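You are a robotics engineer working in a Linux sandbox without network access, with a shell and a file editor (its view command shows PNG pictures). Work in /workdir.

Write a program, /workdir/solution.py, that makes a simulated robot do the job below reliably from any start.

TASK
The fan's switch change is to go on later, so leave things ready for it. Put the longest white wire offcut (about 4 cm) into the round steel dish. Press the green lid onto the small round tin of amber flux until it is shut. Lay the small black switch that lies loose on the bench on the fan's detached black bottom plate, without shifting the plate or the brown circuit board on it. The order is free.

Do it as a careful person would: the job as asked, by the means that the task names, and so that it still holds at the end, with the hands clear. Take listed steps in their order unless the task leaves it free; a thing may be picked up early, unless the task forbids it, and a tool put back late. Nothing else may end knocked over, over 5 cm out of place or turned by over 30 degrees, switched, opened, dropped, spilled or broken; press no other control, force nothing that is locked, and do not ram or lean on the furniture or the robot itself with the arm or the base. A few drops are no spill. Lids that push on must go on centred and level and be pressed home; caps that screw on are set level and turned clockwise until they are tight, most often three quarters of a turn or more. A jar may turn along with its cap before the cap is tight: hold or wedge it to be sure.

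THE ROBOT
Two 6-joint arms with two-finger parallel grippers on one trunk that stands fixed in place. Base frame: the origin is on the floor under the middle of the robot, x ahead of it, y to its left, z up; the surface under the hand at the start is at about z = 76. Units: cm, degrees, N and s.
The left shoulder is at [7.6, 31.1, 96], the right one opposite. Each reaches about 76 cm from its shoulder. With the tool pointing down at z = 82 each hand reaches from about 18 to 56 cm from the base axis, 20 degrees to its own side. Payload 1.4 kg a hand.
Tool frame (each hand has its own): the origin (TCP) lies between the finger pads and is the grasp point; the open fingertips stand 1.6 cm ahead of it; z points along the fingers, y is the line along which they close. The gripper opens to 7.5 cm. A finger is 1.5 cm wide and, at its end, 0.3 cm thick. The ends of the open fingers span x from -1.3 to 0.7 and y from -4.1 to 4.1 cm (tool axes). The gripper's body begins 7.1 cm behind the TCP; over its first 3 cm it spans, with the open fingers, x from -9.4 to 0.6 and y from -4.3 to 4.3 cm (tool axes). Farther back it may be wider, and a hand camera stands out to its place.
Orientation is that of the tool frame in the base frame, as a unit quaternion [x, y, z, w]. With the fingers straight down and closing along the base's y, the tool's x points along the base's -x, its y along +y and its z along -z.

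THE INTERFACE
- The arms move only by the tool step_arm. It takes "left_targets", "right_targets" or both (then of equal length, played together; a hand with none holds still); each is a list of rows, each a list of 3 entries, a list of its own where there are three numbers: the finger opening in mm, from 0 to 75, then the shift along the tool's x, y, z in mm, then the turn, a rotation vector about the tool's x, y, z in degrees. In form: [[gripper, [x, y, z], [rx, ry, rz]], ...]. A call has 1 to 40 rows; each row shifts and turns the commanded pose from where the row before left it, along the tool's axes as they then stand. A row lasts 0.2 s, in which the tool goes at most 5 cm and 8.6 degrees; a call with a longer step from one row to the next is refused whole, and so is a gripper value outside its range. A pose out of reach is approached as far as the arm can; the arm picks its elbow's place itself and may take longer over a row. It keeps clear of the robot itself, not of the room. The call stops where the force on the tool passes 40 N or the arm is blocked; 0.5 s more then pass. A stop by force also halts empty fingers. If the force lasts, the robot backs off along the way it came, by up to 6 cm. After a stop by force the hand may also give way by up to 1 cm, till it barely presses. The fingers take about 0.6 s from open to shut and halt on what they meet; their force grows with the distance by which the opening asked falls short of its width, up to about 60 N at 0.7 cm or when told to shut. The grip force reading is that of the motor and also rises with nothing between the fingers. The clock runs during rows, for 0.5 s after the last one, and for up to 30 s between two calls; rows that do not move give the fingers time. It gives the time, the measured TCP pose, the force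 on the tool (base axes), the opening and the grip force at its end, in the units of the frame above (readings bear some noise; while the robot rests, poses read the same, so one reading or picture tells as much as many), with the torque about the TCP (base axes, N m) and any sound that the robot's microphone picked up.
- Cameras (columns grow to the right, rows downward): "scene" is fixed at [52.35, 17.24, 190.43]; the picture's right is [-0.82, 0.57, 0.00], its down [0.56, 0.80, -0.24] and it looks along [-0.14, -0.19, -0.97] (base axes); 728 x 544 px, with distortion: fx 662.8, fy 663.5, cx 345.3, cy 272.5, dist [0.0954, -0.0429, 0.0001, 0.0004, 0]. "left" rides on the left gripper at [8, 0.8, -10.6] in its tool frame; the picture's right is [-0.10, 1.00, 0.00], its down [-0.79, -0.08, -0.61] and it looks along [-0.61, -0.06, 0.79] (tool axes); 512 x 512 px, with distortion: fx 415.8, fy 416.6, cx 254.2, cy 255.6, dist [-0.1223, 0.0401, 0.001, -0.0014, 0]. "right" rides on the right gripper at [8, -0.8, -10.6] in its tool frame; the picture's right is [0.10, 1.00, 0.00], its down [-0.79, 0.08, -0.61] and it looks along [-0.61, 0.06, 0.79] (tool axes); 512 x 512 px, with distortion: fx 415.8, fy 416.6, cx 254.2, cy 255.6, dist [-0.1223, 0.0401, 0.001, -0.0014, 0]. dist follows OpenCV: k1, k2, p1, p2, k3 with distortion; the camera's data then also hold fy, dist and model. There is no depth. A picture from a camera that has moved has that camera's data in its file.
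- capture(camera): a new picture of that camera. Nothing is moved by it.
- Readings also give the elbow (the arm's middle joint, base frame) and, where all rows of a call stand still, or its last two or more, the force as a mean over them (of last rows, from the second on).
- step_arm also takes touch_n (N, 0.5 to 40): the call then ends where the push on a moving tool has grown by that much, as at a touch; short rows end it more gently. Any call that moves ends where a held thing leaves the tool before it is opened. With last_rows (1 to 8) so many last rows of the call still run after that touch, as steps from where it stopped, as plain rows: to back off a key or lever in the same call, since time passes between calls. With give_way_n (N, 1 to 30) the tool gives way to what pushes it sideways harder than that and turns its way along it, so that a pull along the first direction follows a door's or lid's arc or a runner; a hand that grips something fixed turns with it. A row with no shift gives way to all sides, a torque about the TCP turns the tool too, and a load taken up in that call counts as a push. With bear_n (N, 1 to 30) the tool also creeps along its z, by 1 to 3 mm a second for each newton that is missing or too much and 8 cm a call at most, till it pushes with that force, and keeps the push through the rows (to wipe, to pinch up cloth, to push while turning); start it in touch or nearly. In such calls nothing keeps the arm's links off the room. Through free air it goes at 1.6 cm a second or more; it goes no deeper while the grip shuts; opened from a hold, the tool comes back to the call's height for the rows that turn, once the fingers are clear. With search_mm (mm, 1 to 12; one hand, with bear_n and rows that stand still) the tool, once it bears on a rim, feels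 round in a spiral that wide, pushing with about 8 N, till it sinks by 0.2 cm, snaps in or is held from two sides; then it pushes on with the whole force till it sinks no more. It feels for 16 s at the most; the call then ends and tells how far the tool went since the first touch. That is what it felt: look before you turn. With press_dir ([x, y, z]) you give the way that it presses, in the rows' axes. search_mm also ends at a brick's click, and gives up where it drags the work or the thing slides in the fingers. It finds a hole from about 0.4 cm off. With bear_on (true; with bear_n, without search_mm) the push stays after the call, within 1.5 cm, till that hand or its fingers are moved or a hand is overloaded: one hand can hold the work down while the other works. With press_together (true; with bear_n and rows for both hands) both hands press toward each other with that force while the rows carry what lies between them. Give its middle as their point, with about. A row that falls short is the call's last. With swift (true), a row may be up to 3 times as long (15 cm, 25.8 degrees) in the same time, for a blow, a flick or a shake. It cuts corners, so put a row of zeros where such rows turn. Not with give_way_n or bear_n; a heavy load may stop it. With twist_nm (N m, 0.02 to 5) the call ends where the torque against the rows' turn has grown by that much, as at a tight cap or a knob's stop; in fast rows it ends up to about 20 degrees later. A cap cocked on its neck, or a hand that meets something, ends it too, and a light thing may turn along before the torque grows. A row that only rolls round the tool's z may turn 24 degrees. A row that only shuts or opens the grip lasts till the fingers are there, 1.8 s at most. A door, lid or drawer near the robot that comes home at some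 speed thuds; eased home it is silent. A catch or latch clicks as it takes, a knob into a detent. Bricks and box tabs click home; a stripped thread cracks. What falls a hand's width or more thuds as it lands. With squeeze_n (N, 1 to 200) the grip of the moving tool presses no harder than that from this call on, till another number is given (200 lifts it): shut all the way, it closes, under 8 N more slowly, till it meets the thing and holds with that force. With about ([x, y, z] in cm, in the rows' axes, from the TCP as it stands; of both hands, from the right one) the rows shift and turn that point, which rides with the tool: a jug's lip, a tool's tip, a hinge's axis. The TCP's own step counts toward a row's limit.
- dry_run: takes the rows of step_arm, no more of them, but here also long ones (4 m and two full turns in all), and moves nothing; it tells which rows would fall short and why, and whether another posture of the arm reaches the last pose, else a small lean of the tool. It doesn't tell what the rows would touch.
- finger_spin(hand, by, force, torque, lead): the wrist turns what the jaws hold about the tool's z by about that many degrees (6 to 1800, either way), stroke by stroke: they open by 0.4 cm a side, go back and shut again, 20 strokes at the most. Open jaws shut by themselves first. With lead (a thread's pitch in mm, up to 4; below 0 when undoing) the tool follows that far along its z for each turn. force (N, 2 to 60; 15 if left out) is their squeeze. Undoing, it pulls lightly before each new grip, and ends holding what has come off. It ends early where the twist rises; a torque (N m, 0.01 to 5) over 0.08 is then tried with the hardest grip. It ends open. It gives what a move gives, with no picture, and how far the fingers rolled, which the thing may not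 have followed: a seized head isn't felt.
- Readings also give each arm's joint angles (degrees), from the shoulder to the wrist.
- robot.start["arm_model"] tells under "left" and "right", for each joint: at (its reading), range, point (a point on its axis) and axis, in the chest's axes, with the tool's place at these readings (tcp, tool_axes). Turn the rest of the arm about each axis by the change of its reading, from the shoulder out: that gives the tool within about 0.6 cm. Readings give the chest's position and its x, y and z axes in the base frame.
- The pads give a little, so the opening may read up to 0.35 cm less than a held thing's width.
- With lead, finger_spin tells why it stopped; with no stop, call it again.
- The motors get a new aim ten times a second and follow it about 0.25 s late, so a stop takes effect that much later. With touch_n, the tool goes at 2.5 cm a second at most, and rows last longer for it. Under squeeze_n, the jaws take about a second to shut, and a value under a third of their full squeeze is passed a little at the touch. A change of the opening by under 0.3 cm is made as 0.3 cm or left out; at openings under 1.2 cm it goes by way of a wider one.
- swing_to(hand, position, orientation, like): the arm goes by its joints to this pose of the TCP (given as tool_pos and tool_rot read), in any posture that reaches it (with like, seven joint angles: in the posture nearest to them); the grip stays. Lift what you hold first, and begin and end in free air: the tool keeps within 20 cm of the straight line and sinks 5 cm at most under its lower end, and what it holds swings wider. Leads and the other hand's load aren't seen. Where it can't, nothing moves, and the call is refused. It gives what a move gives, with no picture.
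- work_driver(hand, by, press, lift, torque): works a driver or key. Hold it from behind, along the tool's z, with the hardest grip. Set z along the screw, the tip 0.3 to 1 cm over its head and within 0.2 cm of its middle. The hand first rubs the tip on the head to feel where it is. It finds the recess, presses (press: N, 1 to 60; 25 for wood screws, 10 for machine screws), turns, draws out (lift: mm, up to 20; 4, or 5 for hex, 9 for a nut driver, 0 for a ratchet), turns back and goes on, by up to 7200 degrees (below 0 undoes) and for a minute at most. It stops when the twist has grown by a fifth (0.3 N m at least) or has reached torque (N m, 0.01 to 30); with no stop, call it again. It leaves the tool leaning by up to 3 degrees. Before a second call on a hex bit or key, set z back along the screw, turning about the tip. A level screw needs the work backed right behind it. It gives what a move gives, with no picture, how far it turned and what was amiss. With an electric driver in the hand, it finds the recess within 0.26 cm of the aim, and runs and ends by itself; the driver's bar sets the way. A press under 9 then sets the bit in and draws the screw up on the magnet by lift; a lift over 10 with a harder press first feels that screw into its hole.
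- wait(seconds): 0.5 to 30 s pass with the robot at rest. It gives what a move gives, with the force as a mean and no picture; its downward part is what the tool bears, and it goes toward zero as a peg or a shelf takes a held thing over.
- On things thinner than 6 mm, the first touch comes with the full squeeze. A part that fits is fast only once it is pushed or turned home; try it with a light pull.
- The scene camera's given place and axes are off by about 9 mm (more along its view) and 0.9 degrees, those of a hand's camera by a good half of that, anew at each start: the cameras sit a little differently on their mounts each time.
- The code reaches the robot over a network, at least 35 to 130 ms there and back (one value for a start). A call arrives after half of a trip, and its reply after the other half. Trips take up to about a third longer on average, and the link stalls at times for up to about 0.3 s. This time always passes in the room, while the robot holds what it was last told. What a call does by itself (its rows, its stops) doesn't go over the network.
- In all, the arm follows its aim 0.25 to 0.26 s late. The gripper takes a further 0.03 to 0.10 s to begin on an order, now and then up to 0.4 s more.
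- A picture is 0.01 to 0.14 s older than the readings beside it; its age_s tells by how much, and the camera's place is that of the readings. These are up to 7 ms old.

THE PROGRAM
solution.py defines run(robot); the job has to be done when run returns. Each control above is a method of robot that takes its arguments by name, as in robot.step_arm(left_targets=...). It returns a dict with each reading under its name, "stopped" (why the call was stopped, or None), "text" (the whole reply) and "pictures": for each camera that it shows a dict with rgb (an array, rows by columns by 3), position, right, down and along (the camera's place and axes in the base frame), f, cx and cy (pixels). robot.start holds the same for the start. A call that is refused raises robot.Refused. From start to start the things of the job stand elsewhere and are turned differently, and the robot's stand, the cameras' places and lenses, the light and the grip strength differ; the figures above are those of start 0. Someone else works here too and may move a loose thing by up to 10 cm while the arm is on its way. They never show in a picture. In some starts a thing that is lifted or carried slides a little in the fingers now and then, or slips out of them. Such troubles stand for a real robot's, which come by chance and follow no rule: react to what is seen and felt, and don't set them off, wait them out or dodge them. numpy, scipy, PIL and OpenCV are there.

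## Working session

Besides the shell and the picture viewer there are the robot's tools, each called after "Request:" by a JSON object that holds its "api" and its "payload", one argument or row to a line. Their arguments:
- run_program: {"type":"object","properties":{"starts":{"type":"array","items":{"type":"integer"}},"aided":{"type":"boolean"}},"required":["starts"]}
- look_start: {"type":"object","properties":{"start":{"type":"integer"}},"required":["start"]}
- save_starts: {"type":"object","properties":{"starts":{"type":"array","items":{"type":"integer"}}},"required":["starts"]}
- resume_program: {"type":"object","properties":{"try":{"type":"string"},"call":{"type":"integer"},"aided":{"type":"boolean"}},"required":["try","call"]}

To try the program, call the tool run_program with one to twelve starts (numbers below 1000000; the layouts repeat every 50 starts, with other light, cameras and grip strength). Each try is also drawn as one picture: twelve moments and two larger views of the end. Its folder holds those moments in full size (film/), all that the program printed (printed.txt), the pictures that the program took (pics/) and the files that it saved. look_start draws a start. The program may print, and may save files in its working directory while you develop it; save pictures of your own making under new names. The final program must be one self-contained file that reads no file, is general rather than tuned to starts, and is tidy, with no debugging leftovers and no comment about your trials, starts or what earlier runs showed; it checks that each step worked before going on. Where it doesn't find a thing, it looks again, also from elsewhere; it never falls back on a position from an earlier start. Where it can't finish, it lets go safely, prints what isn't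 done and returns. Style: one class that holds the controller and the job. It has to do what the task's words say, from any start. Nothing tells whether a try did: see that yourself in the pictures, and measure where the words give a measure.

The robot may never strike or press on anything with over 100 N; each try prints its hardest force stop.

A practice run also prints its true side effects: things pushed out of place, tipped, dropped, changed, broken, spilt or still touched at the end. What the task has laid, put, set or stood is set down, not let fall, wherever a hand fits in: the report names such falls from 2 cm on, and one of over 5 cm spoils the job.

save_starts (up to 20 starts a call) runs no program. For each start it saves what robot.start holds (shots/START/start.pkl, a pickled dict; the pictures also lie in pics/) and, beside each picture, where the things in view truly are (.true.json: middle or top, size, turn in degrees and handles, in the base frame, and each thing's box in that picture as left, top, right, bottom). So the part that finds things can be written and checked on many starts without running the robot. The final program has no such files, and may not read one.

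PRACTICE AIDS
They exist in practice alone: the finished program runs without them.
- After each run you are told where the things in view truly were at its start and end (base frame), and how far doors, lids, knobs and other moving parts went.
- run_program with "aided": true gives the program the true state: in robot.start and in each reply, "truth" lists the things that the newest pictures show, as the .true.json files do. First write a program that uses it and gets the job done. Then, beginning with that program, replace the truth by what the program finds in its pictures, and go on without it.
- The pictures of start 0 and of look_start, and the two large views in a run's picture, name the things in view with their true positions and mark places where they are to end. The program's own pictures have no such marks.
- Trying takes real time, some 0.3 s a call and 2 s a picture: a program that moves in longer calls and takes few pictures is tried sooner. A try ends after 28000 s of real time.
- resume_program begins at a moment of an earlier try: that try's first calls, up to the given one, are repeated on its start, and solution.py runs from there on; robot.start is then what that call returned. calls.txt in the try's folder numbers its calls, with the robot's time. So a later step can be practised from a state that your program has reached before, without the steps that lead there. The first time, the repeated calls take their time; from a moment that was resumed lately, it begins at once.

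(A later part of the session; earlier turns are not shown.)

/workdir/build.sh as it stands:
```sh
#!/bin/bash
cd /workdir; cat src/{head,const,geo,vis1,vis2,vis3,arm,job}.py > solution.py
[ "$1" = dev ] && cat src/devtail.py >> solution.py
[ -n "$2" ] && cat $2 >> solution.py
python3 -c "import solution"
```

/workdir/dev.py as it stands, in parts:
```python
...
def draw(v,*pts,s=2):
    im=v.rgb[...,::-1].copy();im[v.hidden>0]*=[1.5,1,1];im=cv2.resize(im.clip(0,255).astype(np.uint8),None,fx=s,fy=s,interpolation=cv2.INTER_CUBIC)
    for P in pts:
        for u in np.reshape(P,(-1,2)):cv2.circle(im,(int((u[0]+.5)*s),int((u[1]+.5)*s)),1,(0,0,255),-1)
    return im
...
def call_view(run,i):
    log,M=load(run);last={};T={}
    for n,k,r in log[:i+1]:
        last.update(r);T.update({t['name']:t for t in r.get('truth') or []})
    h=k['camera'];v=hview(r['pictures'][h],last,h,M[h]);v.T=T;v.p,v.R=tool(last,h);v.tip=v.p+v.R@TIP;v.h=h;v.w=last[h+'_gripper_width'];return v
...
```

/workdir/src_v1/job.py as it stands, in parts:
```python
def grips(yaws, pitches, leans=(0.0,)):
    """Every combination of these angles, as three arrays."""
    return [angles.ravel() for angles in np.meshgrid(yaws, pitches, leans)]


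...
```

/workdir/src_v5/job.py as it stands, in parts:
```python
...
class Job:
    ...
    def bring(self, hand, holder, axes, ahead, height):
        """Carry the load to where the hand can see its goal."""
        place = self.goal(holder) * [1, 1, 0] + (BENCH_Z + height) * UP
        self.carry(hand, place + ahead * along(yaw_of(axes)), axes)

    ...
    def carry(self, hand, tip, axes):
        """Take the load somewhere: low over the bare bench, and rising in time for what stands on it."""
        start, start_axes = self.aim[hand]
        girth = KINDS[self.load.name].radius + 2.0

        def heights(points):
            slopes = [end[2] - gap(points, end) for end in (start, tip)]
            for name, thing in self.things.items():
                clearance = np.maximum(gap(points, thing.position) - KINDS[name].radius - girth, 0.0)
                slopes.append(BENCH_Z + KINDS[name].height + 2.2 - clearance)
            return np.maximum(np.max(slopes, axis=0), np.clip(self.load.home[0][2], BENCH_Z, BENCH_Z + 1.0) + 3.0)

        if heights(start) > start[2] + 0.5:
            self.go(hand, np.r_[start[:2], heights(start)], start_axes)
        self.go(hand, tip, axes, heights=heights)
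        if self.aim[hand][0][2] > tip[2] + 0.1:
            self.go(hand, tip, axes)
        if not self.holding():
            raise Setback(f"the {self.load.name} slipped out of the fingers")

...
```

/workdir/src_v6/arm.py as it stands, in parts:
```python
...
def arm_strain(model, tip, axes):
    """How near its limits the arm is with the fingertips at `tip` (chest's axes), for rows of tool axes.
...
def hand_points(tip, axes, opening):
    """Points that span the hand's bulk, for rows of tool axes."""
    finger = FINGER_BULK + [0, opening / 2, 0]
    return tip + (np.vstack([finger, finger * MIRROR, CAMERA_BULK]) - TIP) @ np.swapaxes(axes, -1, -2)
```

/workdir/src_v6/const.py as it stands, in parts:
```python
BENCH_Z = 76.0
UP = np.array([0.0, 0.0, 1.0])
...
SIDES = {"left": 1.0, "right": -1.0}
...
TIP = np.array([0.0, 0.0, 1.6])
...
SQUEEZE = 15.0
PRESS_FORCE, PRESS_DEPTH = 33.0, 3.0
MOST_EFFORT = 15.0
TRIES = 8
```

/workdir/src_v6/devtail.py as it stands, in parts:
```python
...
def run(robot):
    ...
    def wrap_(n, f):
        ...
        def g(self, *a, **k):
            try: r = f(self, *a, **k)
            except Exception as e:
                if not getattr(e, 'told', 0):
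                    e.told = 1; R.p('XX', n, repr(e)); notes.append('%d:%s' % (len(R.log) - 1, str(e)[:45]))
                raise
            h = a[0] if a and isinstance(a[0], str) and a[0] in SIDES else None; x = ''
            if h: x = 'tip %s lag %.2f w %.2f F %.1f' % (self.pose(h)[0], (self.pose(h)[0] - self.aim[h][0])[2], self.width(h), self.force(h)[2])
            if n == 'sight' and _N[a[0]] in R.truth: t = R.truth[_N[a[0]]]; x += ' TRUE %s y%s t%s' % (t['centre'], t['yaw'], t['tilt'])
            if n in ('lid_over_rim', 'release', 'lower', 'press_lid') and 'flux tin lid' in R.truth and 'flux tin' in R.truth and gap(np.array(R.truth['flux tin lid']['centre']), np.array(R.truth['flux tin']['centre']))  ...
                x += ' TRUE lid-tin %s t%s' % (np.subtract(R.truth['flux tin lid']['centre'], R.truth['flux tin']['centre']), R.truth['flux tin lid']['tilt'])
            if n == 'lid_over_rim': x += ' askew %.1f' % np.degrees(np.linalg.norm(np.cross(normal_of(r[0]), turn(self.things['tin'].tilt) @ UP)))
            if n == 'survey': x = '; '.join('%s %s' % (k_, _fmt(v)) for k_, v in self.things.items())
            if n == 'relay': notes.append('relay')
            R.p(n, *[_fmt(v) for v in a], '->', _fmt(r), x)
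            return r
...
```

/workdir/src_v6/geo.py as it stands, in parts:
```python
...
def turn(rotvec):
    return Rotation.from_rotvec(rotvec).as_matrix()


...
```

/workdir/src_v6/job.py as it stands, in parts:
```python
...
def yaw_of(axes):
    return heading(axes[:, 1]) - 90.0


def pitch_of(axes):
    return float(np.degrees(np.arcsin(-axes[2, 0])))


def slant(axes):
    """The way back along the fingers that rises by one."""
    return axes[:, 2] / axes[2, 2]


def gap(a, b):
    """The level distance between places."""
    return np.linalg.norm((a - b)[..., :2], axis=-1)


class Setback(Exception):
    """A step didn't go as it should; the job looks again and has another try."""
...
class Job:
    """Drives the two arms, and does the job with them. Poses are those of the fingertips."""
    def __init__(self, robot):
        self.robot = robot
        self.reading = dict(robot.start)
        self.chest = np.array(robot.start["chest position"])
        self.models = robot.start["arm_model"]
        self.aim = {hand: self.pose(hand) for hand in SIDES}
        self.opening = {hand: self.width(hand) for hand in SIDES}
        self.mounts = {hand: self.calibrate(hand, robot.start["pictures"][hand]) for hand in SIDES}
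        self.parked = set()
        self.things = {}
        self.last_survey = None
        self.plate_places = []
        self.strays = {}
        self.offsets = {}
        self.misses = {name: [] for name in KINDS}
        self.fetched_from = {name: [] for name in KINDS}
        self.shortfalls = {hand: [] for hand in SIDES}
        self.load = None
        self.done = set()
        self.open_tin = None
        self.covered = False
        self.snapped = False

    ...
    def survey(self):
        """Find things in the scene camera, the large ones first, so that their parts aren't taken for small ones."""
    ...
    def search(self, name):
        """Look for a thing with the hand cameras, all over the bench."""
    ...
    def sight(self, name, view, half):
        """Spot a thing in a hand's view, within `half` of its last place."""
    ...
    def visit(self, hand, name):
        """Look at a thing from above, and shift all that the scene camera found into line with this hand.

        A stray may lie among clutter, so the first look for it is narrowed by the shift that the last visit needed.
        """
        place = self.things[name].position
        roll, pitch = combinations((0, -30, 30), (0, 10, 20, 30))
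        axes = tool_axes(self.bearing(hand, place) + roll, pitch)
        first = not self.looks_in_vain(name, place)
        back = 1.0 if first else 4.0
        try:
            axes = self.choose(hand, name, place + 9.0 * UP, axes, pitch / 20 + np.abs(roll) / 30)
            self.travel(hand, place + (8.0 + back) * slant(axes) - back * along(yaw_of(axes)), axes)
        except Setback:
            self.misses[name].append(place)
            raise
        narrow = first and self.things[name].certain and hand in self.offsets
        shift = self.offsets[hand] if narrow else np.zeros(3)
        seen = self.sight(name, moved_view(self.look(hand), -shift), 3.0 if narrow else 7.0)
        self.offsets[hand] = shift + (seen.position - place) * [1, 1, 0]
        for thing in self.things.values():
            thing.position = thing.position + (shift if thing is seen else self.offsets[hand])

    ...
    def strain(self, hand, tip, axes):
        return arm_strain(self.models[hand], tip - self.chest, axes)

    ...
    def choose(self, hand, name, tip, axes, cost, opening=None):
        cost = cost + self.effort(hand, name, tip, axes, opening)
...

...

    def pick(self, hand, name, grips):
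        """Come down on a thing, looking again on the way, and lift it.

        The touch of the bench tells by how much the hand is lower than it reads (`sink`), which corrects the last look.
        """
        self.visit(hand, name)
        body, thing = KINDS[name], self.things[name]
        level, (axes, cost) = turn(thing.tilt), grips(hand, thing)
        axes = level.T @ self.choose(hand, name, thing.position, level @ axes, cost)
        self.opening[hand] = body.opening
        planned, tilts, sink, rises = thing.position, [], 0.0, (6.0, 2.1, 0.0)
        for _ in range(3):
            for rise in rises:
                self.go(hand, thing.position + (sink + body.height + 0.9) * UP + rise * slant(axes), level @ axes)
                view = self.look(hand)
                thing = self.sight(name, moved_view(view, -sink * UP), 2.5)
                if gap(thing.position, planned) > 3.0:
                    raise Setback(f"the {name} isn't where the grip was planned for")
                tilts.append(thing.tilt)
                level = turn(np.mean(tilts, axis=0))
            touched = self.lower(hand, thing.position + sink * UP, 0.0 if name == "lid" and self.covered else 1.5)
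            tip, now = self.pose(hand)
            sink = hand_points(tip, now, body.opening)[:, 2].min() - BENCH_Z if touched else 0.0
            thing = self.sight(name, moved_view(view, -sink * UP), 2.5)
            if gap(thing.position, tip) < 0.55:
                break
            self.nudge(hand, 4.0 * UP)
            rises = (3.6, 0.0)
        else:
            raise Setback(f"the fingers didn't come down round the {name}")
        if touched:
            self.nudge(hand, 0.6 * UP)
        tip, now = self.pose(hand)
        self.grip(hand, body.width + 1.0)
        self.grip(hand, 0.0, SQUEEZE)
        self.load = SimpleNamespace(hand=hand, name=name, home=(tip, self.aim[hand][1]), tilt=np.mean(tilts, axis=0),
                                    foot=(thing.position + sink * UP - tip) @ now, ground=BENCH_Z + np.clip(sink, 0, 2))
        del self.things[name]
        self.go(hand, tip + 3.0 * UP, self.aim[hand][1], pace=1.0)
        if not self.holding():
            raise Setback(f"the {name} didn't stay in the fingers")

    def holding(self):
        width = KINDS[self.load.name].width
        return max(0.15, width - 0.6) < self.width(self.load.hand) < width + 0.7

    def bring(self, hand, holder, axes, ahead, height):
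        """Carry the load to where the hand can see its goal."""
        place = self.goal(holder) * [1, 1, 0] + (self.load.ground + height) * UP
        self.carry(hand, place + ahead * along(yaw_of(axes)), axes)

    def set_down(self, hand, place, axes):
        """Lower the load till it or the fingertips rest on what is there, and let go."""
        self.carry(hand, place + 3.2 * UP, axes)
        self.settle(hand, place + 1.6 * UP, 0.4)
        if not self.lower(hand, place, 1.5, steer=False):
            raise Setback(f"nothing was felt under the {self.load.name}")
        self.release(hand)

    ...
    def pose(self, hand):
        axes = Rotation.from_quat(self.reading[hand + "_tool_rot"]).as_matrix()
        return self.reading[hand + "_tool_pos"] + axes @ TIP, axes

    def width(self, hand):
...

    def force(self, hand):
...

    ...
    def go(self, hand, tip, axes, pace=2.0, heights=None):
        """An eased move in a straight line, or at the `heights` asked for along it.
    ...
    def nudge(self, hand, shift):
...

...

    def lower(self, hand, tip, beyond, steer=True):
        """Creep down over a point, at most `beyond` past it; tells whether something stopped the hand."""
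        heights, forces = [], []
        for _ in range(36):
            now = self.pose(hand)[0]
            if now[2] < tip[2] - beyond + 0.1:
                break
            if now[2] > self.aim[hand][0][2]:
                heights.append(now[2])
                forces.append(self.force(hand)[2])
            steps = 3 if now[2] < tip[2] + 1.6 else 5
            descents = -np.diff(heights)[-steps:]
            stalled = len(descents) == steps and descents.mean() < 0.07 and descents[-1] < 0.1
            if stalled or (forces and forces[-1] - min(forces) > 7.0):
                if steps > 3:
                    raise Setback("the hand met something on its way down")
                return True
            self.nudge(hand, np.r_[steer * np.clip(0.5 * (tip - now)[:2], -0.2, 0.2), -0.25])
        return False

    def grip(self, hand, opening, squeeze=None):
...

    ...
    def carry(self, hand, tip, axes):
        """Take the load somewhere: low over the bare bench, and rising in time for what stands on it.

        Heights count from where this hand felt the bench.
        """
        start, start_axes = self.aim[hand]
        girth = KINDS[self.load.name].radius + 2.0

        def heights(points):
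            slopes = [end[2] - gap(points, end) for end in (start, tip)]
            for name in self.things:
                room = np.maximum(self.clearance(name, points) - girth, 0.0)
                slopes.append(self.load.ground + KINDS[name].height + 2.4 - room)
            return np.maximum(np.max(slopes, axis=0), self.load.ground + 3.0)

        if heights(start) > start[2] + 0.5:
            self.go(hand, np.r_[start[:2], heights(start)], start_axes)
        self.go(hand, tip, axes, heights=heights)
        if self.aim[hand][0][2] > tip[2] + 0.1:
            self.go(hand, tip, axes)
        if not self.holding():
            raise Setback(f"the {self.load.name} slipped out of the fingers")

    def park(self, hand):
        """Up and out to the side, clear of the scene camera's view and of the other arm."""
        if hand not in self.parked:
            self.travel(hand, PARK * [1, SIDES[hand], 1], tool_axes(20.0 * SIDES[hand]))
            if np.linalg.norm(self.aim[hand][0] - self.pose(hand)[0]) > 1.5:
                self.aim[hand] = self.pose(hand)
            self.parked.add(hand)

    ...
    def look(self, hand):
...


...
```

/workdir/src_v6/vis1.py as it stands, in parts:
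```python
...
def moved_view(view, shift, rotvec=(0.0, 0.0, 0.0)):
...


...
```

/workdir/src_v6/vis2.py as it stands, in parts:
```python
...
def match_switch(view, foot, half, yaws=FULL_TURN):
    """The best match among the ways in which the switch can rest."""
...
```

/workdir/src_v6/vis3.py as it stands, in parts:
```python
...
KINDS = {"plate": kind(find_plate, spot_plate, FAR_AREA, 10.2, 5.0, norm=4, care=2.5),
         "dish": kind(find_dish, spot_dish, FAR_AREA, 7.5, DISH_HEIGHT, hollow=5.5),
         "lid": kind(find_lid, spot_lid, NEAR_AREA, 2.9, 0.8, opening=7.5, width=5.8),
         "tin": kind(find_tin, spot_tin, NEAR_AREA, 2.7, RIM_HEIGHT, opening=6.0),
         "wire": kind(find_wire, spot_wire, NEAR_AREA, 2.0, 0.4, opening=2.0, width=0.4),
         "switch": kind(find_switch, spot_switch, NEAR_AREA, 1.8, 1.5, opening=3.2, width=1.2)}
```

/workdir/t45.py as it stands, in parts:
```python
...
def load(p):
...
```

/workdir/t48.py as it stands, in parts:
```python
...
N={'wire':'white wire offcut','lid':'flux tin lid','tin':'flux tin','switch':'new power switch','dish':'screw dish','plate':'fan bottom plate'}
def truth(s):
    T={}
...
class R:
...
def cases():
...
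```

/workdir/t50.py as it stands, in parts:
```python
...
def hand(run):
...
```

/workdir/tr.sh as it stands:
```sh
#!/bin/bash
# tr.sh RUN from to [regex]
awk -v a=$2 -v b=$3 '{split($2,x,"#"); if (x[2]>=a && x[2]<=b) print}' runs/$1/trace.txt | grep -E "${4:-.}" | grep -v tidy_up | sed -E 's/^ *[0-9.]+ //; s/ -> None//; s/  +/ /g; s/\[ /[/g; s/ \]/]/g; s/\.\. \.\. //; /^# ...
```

```bash
cd /workdir && cat mont.py; cat > t53.py <<'EOF'
from dev import *
run='036_start92'
ims=[]
for i,near in ((57,[47.91,2.44]),(68,[47,3]),(70,[47,3.1]),(251,[47.15,1.92])):
    v=call_view(run,i)
    print(i,v.tip,yaw_of(v.R),pitch_of(v.R))
    for s in (0,0.5,1.0,1.5,2.0,2.5):
        m=match_switch(moved_view(v,-s*UP),np.r_[near,76.],3.0,np.arange(-40,21,5))
        print('  ',s,m.position,m.yaw,round(m.score,2))
    ims.append(draw(v,s=1))
cv2.imwrite('v/a.png',np.vstack([np.hstack(ims[:2]),np.hstack(ims[2:])]))
EOF
python3 t53.py
```

```text
import sys,cv2,numpy as np
def mont(files,cols,out,scale=1.0):
    ims=[cv2.imread(f) if isinstance(f,str) else f for f in files]
    ims=[cv2.resize(i,None,fx=scale,fy=scale,interpolation=cv2.INTER_AREA if scale<1 else cv2.INTER_CUBIC) for i in ims]
    h=max(i.shape[0] for i in ims);w=max(i.shape[1] for i in ims)
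    rows=(len(ims)+cols-1)//cols
    M=np.zeros((rows*h,cols*w,3),np.uint8)
    for k,i in enumerate(ims):
        r,c=divmod(k,cols);M[r*h:r*h+i.shape[0],c*w:c*w+i.shape[1]]=i
    cv2.imwrite(out,M)
if __name__=='__main__':
    mont(sys.argv[4:],int(sys.argv[1]),sys.argv[3],float(sys.argv[2]))
57 [48.2   2.75 78.86] -20.279033117555016 30.655916696676417
   0 [47.9   2.43 76.  ] -25.0 0.4
   0.5 [47.14  2.75 76.  ] -25.0 0.39
   1.0 [46.28  3.02 76.  ] -25.0 0.33
   1.5 [46.06  3.11 76.  ] -25.0 0.37
   2.0 [45.16  3.42 76.  ] -25.0 0.35
   2.5 [47.95  3.69 76.  ] -10.0 0.28
68 [44.35  3.88 82.35] -19.699327678078006 29.321420153291477
   0 [47.98  3.08 76.  ] -20.0 0.36
   0.5 [47.31  3.26 76.  ] -20.0 0.37
   1.0 [47.58  3.17 76.  ] -20.0 0.37
   1.5 [46.9  3.4 76. ] -15.0 0.38
   2.0 [46.14  3.44 76.  ] -25.0 0.3
   2.5 [45.37  3.71 76.  ] -25.0 0.33
70 [47.39  3.22 79.89] -20.232541015077487 30.236451504580753
   0 [48.34  2.46 76.  ] -15.0 0.37
   0.5 [47.13  2.78 76.  ] -20.0 0.37
   1.0 [46.41  3.09 76.  ] -25.0 0.36
   1.5 [45.64  3.27 76.  ] -15.0 0.34
   2.0 [44.7   3.68 76.  ] -15.0 0.31
   2.5 [44.56  3.68 76.  ] -25.0 0.32
251 [47.08  2.49 79.9 ] -4.921907040842314 21.926799840532336
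   0 [47.14  1.87 76.  ] -10.0 0.39
   0.5 [47.86  1.87 76.  ] -10.0 0.47
   1.0 [47.23  1.91 76.  ] -10.0 0.55
   1.5 [46.65  1.96 76.  ] -10.0 0.49
   2.0 [46.06  1.96 76.  ] -5.0 0.42
   2.5 [45.34  1.96 76.  ] -10.0 0.43
```

View /workdir/v/a.png

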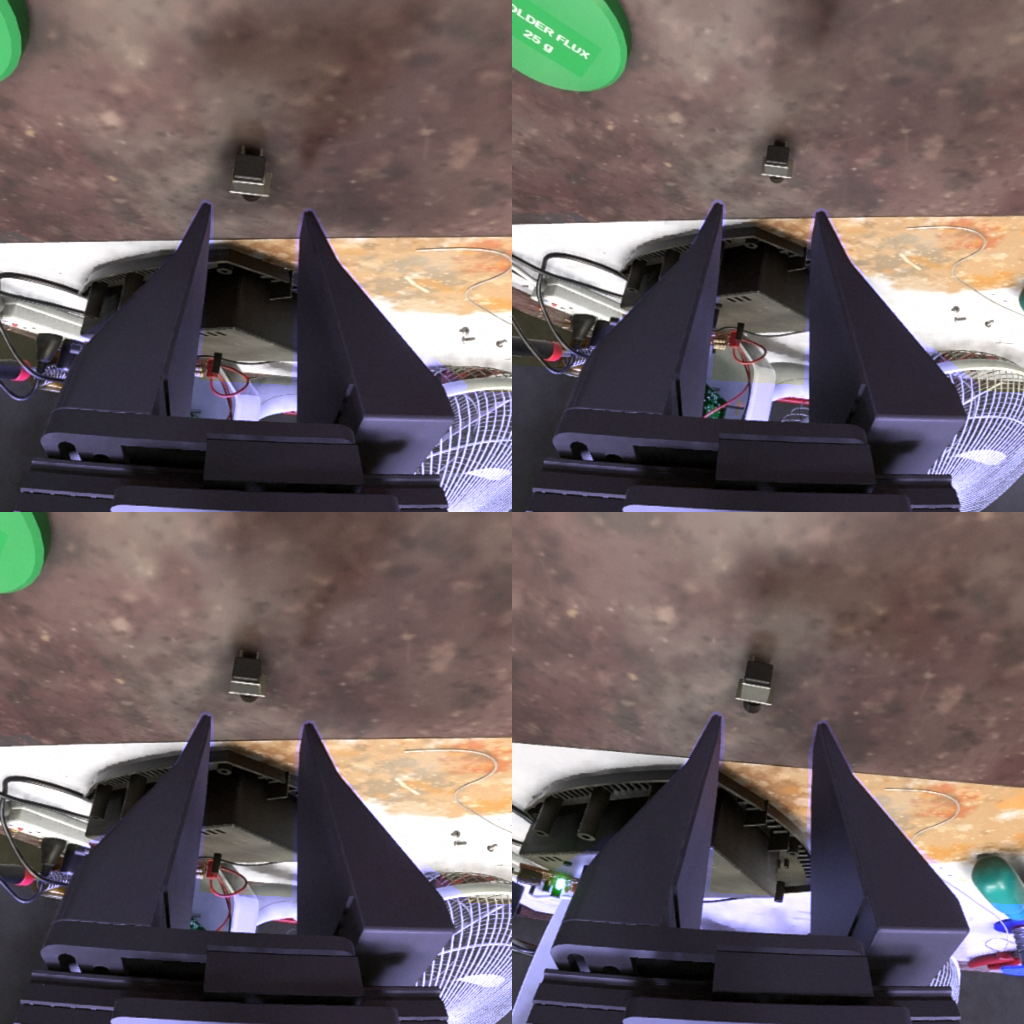

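```bash
cd /workdir && cat > t54.py <<'EOF'
import glob,re,numpy as np
np.set_printoptions(precision=2,suppress=True,linewidth=200)
def vec(s): return np.array([float(x) for x in s.split()])
H={'wire':'dish','switch':'plate','lid':'tin'}
rows=[]
for run in sorted(glob.glob('runs/0*')):
    if int(run[5:8])<15: continue
    try: L=open(run+'/trace.txt').read().split('\n')
    except: continue
    surv={};vis=None;fin=None;nvis=0
    for l in L:
        if ' survey ' in l: surv={m[0]:vec(m[1]) for m in re.findall(r'(\w+) \[([^\]]*)\] y',l)};vis=fin=None;nvis=0
        m=re.search(r'sight (\w+) view (\S+) -> \[([^\]]*)\]',l)
        if not m: continue
        n,h,p=m[1],m[2],vec(m[3])
        if n in H and h=='7.00': vis=(n,p);nvis+=1
        elif n in H and vis and n==vis[0]: fin=p
        elif vis and fin is not None and n==H[vis[0]] and nvis==1 and vis[0] in surv and n in surv:
            o1=(vis[1]-surv[vis[0]])[:2];o2=(fin-surv[vis[0]])[:2];d=(p-surv[n])[:2]
            rows.append((np.hypot(*o1),np.hypot(*o2),np.hypot(*d),np.hypot(*(d-o1)),np.hypot(*(d-o2)),n,run));vis=None
for n in ('dish','plate','tin'):
    A=np.array([r[:5] for r in rows if r[5]==n]);print(n,len(A),'cols: visit offset, final offset, err none, err visit, err final');print(np.percentile(A,[50,90,97,100],axis=0))
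for r in sorted(rows,key=lambda r:-r[0])[:8]: print(np.array(r[:5]),r[5:])
EOF
python3 t54.py
```

```text
dish 29 cols: visit offset, final offset, err none, err visit, err final
[[1.51 1.32 1.35 0.82 0.6 ]
 [2.49 2.51 2.54 1.5  1.53]
 [3.52 3.5  3.99 1.64 1.79]
 [4.87 5.11 4.66 1.66 1.8 ]]
plate 31 cols: visit offset, final offset, err none, err visit, err final
[[1.59 1.53 1.38 1.1  0.95]
 [3.45 2.87 2.76 2.02 1.39]
 [4.85 3.63 2.97 2.28 1.59]
 [5.71 4.34 3.12 2.81 2.32]]
tin 42 cols: visit offset, final offset, err none, err visit, err final
[[1.85 1.82 1.4  0.66 0.49]
 [3.57 3.24 2.93 1.47 1.35]
 [4.8  4.71 4.88 1.64 1.54]
 [6.91 6.65 6.18 3.08 2.98]]
[6.91 6.65 6.18 0.98 1.07] ('tin', 'runs/023_start157')
[5.71 3.22 2.89 2.81 1.12] ('plate', 'runs/036_start92')
[5.06 5.02 5.43 1.05 0.51] ('tin', 'runs/023_start112')
[4.87 5.11 3.86 1.02 1.35] ('dish', 'runs/023_start157')
[4.76 4.34 2.96 2.01 1.39] ('plate', 'runs/023_start112')
[3.94 3.67 1.36 3.08 2.98] ('tin', 'runs/021_start80')
[3.72 3.27 2.86 0.86 0.51] ('tin', 'runs/021_start59')
[3.6  3.25 2.73 0.97 0.83] ('tin', 'runs/025_start107')
```

```bash
cd /workdir && cat t48.py; ./tr.sh 023_start157 0 140 'survey|view 7|view 5|XX' 330; ls shots | wc -l
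```

```text
import sys, glob, json, pickle, numpy as np
from multiprocessing import Pool
import cv2; cv2.setNumThreads(1)
import solution as S
from t45 import load
N={'wire':'white wire offcut','lid':'flux tin lid','tin':'flux tin','switch':'new power switch','dish':'screw dish','plate':'fan bottom plate'}
def truth(s):
    T={}
    for k in (s,s%50,s%50+1000,s%50+1050):
        for f in glob.glob(f'shots/{k}/pics/*.true.json'):
            for t in json.load(open(f))['things']: T.setdefault(t['name'],t)
    return T
class R:
    def __init__(s,pic): s.pic=pic
    def capture(s,camera): return {'pictures':{'scene':s.pic}}
def cases():
    C=[(int(d.split('/')[1]),d+'/pics/000_scene.png') for d in glob.glob('shots/*')]; seen=set()
    for run in sorted(glob.glob('runs/0*')):
        s=int(run.split('start')[1]); p=sorted(glob.glob(run+'/pics/*_scene.png'))
        if len(p)>1 and int(p[1].split('/')[-1][:3])<=6 and s not in seen and int(run[5:8])>8 and int(run[5:8]) not in(25,26): seen.add(s); C.append((s,p[1]))
    return sorted(C)
def one(c):
    s,p=c; T=truth(s); j=object.__new__(S.Job); j.robot=R(load(p)); j.done=set(); j.misses={n:[] for n in S.KINDS}; j.last_survey=None; j.strays={}; j.plate_places=[]
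    j.survey(); out=[]
    vis=None
    if p.startswith('shots'): vis={t['name'] for t in json.load(open(p[:-4]+'.true.json'))['things']}
    for n,k in N.items():
        if vis is not None and k not in vis: continue
        tr=np.array(T[k]['centre']); th=j.things.get(n)
        if th is None or S.gap(th.position,tr)>4.0: out.append((n,p,None if th is None else (th.position[:2].round(1).tolist(),round(th.score,2)),tr[:2].tolist()))
    return out
if __name__=='__main__':
    C=cases()
    with Pool() as P: Rr=P.map(one,C)
    bad=sorted(sum(Rr,[])); print(len(C),'pictures',len(bad),'wrong')
    for b in bad: print(*b)
#3 survey plate [62. -7.7 76.] y21 s0.93; dish [56.4 25.8 76.] y0 s0.76; lid [27. -9.2 76.] y0 s0.41; tin [24.2 13.2 76.] y0 s0.89; wire [36.77 20.82 76.] y107 s0.55; switch [44.65 -21.7 76.] y0 s0.07
#6 sight wire view 7.00 -> [36.04 16. 76.] y106 s0.65 
#27 sight dish view 5.00 -> [55.87 21.98 76.] y0 s0.52 
#47 survey plate [62. -7.7 76.] y21 s0.92; dish [56.4 25.8 76.] y0 s0.76; lid [27. -9.2 76.] y0 s0.41; tin [24.2 13.2 76.] y0 s0.90; switch [44.65 -21.7 76.] y0 s0.07
#50 sight switch view 7.00 -> [43.44 -24.48 76.] y-105 s0.57 
#54 XX sight Setback("the switch isn't where it was")
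#57 survey plate [62. -7.7 76.] y21 s0.92; dish [56.4 25.8 76.] y0 s0.77; lid [27.2 -9.2 76.] y0 s0.41; tin [24.2 13.2 76.] y0 s0.90; switch [40.2 -15.6 76.] y0 s0.00
#60 sight lid view 7.00 -> [24.46 -15.54 76.96] y0 s0.85 t[-4.29 -2.67] 
#83 sight tin view 5.00 -> [22.33 7.31 75.85] y0 s0.65 t[-3.11 -2.08] 
#121 survey plate [62. -7.7 76.] y21 s0.92; dish [56.4 25.8 76.] y0 s0.77; lid [23.6 13.2 76.] y0 s0.33; tin [52.2 39.4 76.] y0 s0.43; switch [40.2 -15.6 76.] y0 s0.00
160
```

```bash
cd /workdir && cat > t55.py <<'EOF'
import glob,json,numpy as np
from multiprocessing import Pool
from t48 import *
def err(c):
    s,p=c; T=truth(s); j=object.__new__(S.Job); j.robot=R(load(p)); j.done=set(); j.misses={n:[] for n in S.KINDS}; j.last_survey=None; j.strays={}; j.plate_places=[]
    j.survey()
    return s,[(n,(j.things[n].position-T[N[n]]['centre'])[:2]) for n in ('lid','tin','dish','plate') if n in j.things]
if __name__=='__main__':
    with Pool() as P: E=P.map(err,[c for c in cases() if c[1].startswith('shots')])
    M=[(np.hypot(*np.median([e for _,e in es],axis=0)),s,np.median([e for _,e in es],axis=0).round(1)) for s,es in E if es]
    print(np.percentile([m[0] for m in M],[10,50,90,97,100]))
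    for m in sorted(M,key=lambda m:-m[0])[:14]: print(m)
EOF
./build.sh; python3 t55.py
```

```text
[0.55112451 1.36473441 2.70577652 3.31646453 4.15932687]
(np.float64(4.159326868617127), 1082, array([1.9, 3.7]))
(np.float64(3.9702015062212244), 9, array([1.1, 3.8]))
(np.float64(3.501785258978936), 1044, array([-3.5,  0.6]))
(np.float64(3.464823227813394), 1059, array([ 2.4, -2.4]))
(np.float64(3.405877273185162), 3, array([ 3.4, -0.2]))
(np.float64(3.2897568299185167), 27, array([-1.4, -3. ]))
(np.float64(3.162277660169236), 10, array([1., 3.]))
(np.float64(3.1503968004055567), 1093, array([0. , 3.2]))
(np.float64(3.1484122982865115), 245, array([-3. ,  1.1]))
(np.float64(2.890069203324014), 1003, array([-2.5,  1.5]))
(np.float64(2.865745976181668), 1007, array([-2.9,  0.3]))
(np.float64(2.8442925306654607), 44, array([2.8, 0.5]))
(np.float64(2.842973795165727), 38, array([-1.2, -2.6]))
(np.float64(2.8306359709430478), 1090, array([-0.9, -2.7]))
```

```bash
cd /workdir && cat > t56.py <<'EOF'
import glob,re,collections
C=collections.Counter()
for run in sorted(glob.glob('runs/0*')):
    if int(run[5:8])<15 or int(run[5:8]) in (25,26): continue
    try: L=open(run+'/trace.txt').read().split('\n')
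    except: continue
    n=0;s=''
    for i,l in enumerate(L):
        if ' survey ' in l: n=0;s=l
        elif 'XX sight' in l:
            C[n]+=1
            if n==0:
                name=re.search(r'the (\w+)',l)[1]
                nxt=next((x for x in L[i:] if ' survey ' in x),'')
                f=lambda t:(re.search(name+r' (\[[^\]]*\] y\S+ s[\d.]+)',t) or [0,0])[1]
                print(run,name,f(s),'->',f(nxt))
        elif ' sight ' in l: n+=1
print(C)
EOF
python3 t56.py
```

```text
runs/015_start26 switch [49.9  35.15 76.  ] y0 s0.12 -> [48.4 11.9 76. ] y0 s0.03
runs/015_start26 switch [49.9 35.  76. ] y0 s0.12 -> [19.15  5.75 76.  ] y0 s0.07
runs/015_start26 switch [ 48.25 -20.35  76.  ] y0 s0.06 -> [25.    9.65 76.  ] y0 s0.05
runs/015_start27 switch [ 23.95 -17.2   76.  ] y0 s0.08 -> [ 34.3 -12.1  76. ] y0 s0.08
runs/015_start27 switch [22.9  10.85 76.  ] y0 s0.08 -> [50.65  9.95 76.  ] y0 s0.04
runs/015_start27 switch [ 23.65 -17.2   76.  ] y0 s0.08 -> [51.55 10.25 76.  ] y0 s0.02
runs/015_start27 switch [ 23.8 -17.2  76. ] y0 s0.09 -> [22.9  10.85 76.  ] y0 s0.08
runs/015_start27 switch [22.9  10.85 76.  ] y0 s0.08 -> 0
runs/015_start29 wire [37.2  18.87 76.  ] y108 s0.23 -> [ 29.   -31.12  76.  ] y175 s0.16
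runs/015_start29 wire [38.77 17.3  76.  ] y160 s0.23 -> 0
runs/015_start29 switch [22.  12.8 76. ] y0 s0.08 -> [21.4   1.25 76.  ] y0 s0.09
runs/015_start29 switch [22.  12.8 76. ] y0 s0.08 -> [21.7   1.55 76.  ] y0 s0.08
runs/015_start29 wire 0 -> [ 23.97 -31.05  76.  ] y-180 s0.11
runs/016_start27 switch [ 23.8 -17.2  76. ] y0 s0.08 -> [ 34.3 -12.1  76. ] y0 s0.08
runs/017_start26 wire [48.72 -8.08 76.  ] y93 s0.38 -> [48.72 -8.08 76.  ] y93 s0.38
runs/017_start26 wire [ 27.52 -34.32  76.  ] y175 s0.16 -> [ 27.48 -34.3   76.  ] y174 s0.17
runs/017_start26 wire [ 27.48 -34.3   76.  ] y174 s0.17 -> [ 22.17 -34.22  76.  ] y177 s0.10
runs/017_start26 wire [ 22.17 -34.22  76.  ] y177 s0.10 -> [ 27.47 -34.3   76.  ] y174 s0.17
runs/017_start26 wire [ 27.47 -34.3   76.  ] y174 s0.17 -> [ 22.19 -34.22  76.  ] y178 s0.10
runs/017_start26 wire [ 22.19 -34.22  76.  ] y178 s0.10 -> 0
runs/017_start27 switch [ 23.95 -17.2   76.  ] y0 s0.08 -> [ 34.3 -12.1  76. ] y0 s0.08
runs/018_start53 switch [ 47.5 -25.   76. ] y0 s0.14 -> [36.4  -9.25 76.  ] y0 s0.13
runs/018_start65 switch [23.95 12.95 76.  ] y0 s0.13 -> [ 33.7  -19.75  76.  ] y0 s0.12
runs/019_start32 switch [48.7  13.25 76.  ] y0 s0.02 -> [19.45 20.15 76.  ] y0 s0.05
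runs/019_start32 switch [48.7  13.25 76.  ] y0 s0.02 -> [19.6  20.15 76.  ] y0 s0.03
runs/019_start33 wire [53.8 26.2 76. ] y0 s0.00 -> [53.8 26.2 76. ] y0 s0.00
runs/019_start33 wire [53.8 26.2 76. ] y0 s0.00 -> 0
runs/020_start30 switch [46.2 -6.8 76. ] y0 s0.00 -> [46.2 -6.8 76. ] y0 s0.00
runs/024_start19 switch [24.25 11.15 76.  ] y0 s0.13 -> [ 40.3  -22.45  76.  ] y0 s0.11
runs/024_start23 wire [45.2 11.4 76. ] y0 s0.00 -> [45.2 11.4 76. ] y0 s0.00
runs/024_start23 wire [45.2 11.4 76. ] y0 s0.00 -> [47.38 -4.81 76.  ] y93 s0.38
runs/024_start23 wire [47.38 -4.81 76.  ] y93 s0.38 -> [47.38 -4.77 76.  ] y93 s0.38
runs/036_start19 switch [24.25 11.15 76.  ] y0 s0.12 -> [ 40.3  -22.45  76.  ] y0 s0.12
Counter({0: 33, 2: 20, 3: 5, 8: 2, 5: 1, 1: 1, 11: 1})
```

```bash
cd /workdir && python3 - <<'EOF'
import re
p='src/job.py'; s=open(p).read()
def rep(a,b,n=1):
    global s
    assert s.count(a)==n,(a,s.count(a)); s=s.replace(a,b)
rep('''        self.models = robot.start["arm_model"]
''','''        self.models = robot.start["arm_model"]
        self.sinks = {hand: 0.0 for hand in SIDES}
''')
# visit
rep('''        A stray may lie among clutter, so the first look for it is narrowed by the shift that the last visit needed.
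        """
        place = self.things[name].position
''','''        A second look is wider and from farther off. A stray may lie among clutter, so the first look for it is
        narrowed by the shift that the last visit needed.
        """
        place, stray = self.things[name].position, self.things[name].certain
''')
rep('''        back = 1.0 if first else 4.0
''','''        back, half, shift = 1.0 if first else 4.0, 7.0 if first or stray else 9.5, np.zeros(3)
        if first and stray and hand in self.offsets:
            half, shift = 3.0, self.offsets[hand]
''')
rep('''        narrow = first and self.things[name].certain and hand in self.offsets
        shift = self.offsets[hand] if narrow else np.zeros(3)
        seen = self.sight(name, moved_view(self.look(hand), -shift), 3.0 if narrow else 7.0)
''','''        seen = self.sight(name, moved_view(self.look(hand), -shift), half)
''')
rep('''arm_strain(self.models[hand], tip - self.chest, axes)''','''arm_strain(self.models[hand], tip + self.sinks[hand] * UP - self.chest, axes)''')
a=s.index('    def pick(self'); b=s.index('    def holding(self')
s=s[:a]+'''    def pick(self, hand, name, grips):
        """Come down on a thing, looking again on the way, and lift it.

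        The touch of the bench tells by how much the hand is lower than it reads, which corrects the last look.
        """
        self.visit(hand, name)
        body, thing = KINDS[name], self.things[name]
        level, (axes, cost) = turn(thing.tilt), grips(hand, thing)
        axes = level.T @ self.choose(hand, name, thing.position, level @ axes, cost)
        self.opening[hand] = body.opening
        beyond = 0.0 if name == "lid" and self.covered else MOST_SINK
        tilts, rises = [], (6.0, 2.1, 0.0)
        for _ in range(3):
            places = []
            for rise in rises:
                self.go(hand, thing.position + (body.height + 0.9) * UP + rise * slant(axes), level @ axes)
                view = self.look(hand)
                thing = self.sight(name, view, 2.5 if tilts else 3.5)
                places.append(thing.position)
                if gap(places[0], places[-1]) > 2.5:
                    raise Setback(f"the {name} isn't where the grip was planned for")
                tilts.append(thing.tilt)
                level = turn(np.mean(tilts, axis=0))
            touched = self.lower(hand, thing.position, beyond, before=MOST_SINK)
            sink = hand_points(*self.pose(hand), body.opening)[:, 2].min() - BENCH_Z if touched else 0.0
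            self.allow_for(hand, sink)
            thing = self.sight(name, moved_view(view, -sink * UP), 2.5 + abs(sink))
            if gap(thing.position, self.pose(hand)[0]) < 0.55:
                break
            self.nudge(hand, 4.0 * UP)
            rises = (3.6, 0.0)
        else:
            raise Setback(f"the fingers didn't come down round the {name}")
        if touched:
            self.nudge(hand, 0.6 * UP)
        tip, now = self.pose(hand)
        self.grip(hand, body.width + 1.0)
        self.grip(hand, 0.0, SQUEEZE)
        self.load = SimpleNamespace(hand=hand, name=name, home=(tip, self.aim[hand][1]), tilt=np.mean(tilts, axis=0),
                                    foot=(thing.position - tip) @ now)
        del self.things[name]
        self.go(hand, tip + 3.0 * UP, self.aim[hand][1], pace=1.0)
        if not self.holding():
            raise Setback(f"the {name} didn't stay in the fingers")

'''+s[b:]
rep('''(self.load.ground + height) * UP''','''(BENCH_Z + height) * UP''')
rep('''self.lower(hand, place, 1.5, steer=False)''','''self.lower(hand, place, MOST_SINK, steer=False)''')
rep('''        return self.reading[hand + "_tool_pos"] + axes @ TIP, axes
''','''        return self.reading[hand + "_tool_pos"] + axes @ TIP - self.sinks[hand] * UP, axes

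    def allow_for(self, hand, sink):
        """Take the hand to be that much lower than it has seemed so far."""
        self.sinks[hand] += sink
        self.aim[hand] = self.aim[hand][0] - sink * UP, self.aim[hand][1]
''')
rep('''    def lower(self, hand, tip, beyond, steer=True):
        """Creep down over a point, at most `beyond` past it; tells whether something stopped the hand."""
''','''    def lower(self, hand, tip, beyond, before=1.6, steer=True):
        """Creep down over a point; tells whether something stopped the hand, at most `before` or `beyond` it."""
''')
rep('''                if steps > 3:
''','''                if now[2] > tip[2] + before:
''')
rep('''        """Take the load somewhere: low over the bare bench, and rising in time for what stands on it.

        Heights count from where this hand felt the bench.
        """
''','''        """Take the load somewhere: low over the bare bench, and rising in time for what stands on it."""
''')
rep('self.load.ground + KINDS','BENCH_Z + KINDS'); rep('self.load.ground + 3.0','BENCH_Z + 3.0')
rep('''        if hand not in self.parked:
''','''        if hand not in self.parked:
            self.allow_for(hand, -self.sinks[hand])
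''')
open(p,'w').write(s)
p='src/const.py'; s=open(p).read()
rep('''MOST_EFFORT = 15.0
''','''MOST_EFFORT, MOST_SINK = 15.0, 2.6
''')
open(p,'w').write(s)
p='src/devtail.py'; s=open(p).read()
rep("w %.2f F %.1f' % (self.pose(h)[0], (self.pose(h)[0] - self.aim[h][0])[2], self.width(h), self.force(h)[2])","w %.2f F %.1f sink %.2f' % (self.pose(h)[0], (self.pose(h)[0] - self.aim[h][0])[2], self.width(h), self.force(h)[2], self.sinks[h])")
open(p,'w').write(s)
EOF
cat > inj_sink.py <<'EOF'

# dev only: the hands read higher than they are
EXTRA = @S@
_pose, _init = Job.pose, Job.__init__
def _p(self, hand):
    tip, axes = _pose(self, hand)
    return tip + getattr(self, '_extra', 0.0) * UP, axes
def _i(self, robot):
    _init(self, robot); self._extra = EXTRA
    self.aim = {h: self.pose(h) for h in SIDES}
Job.pose, Job.__init__ = _p, _i
EOF
grep -n "ground\b" src/job.py; ./build.sh dev; awk 'length>120' src/job.py src/const.py
```

```text
182:        """A small thing that has left its place lies where else the picture has changed, on whatever ground.
```

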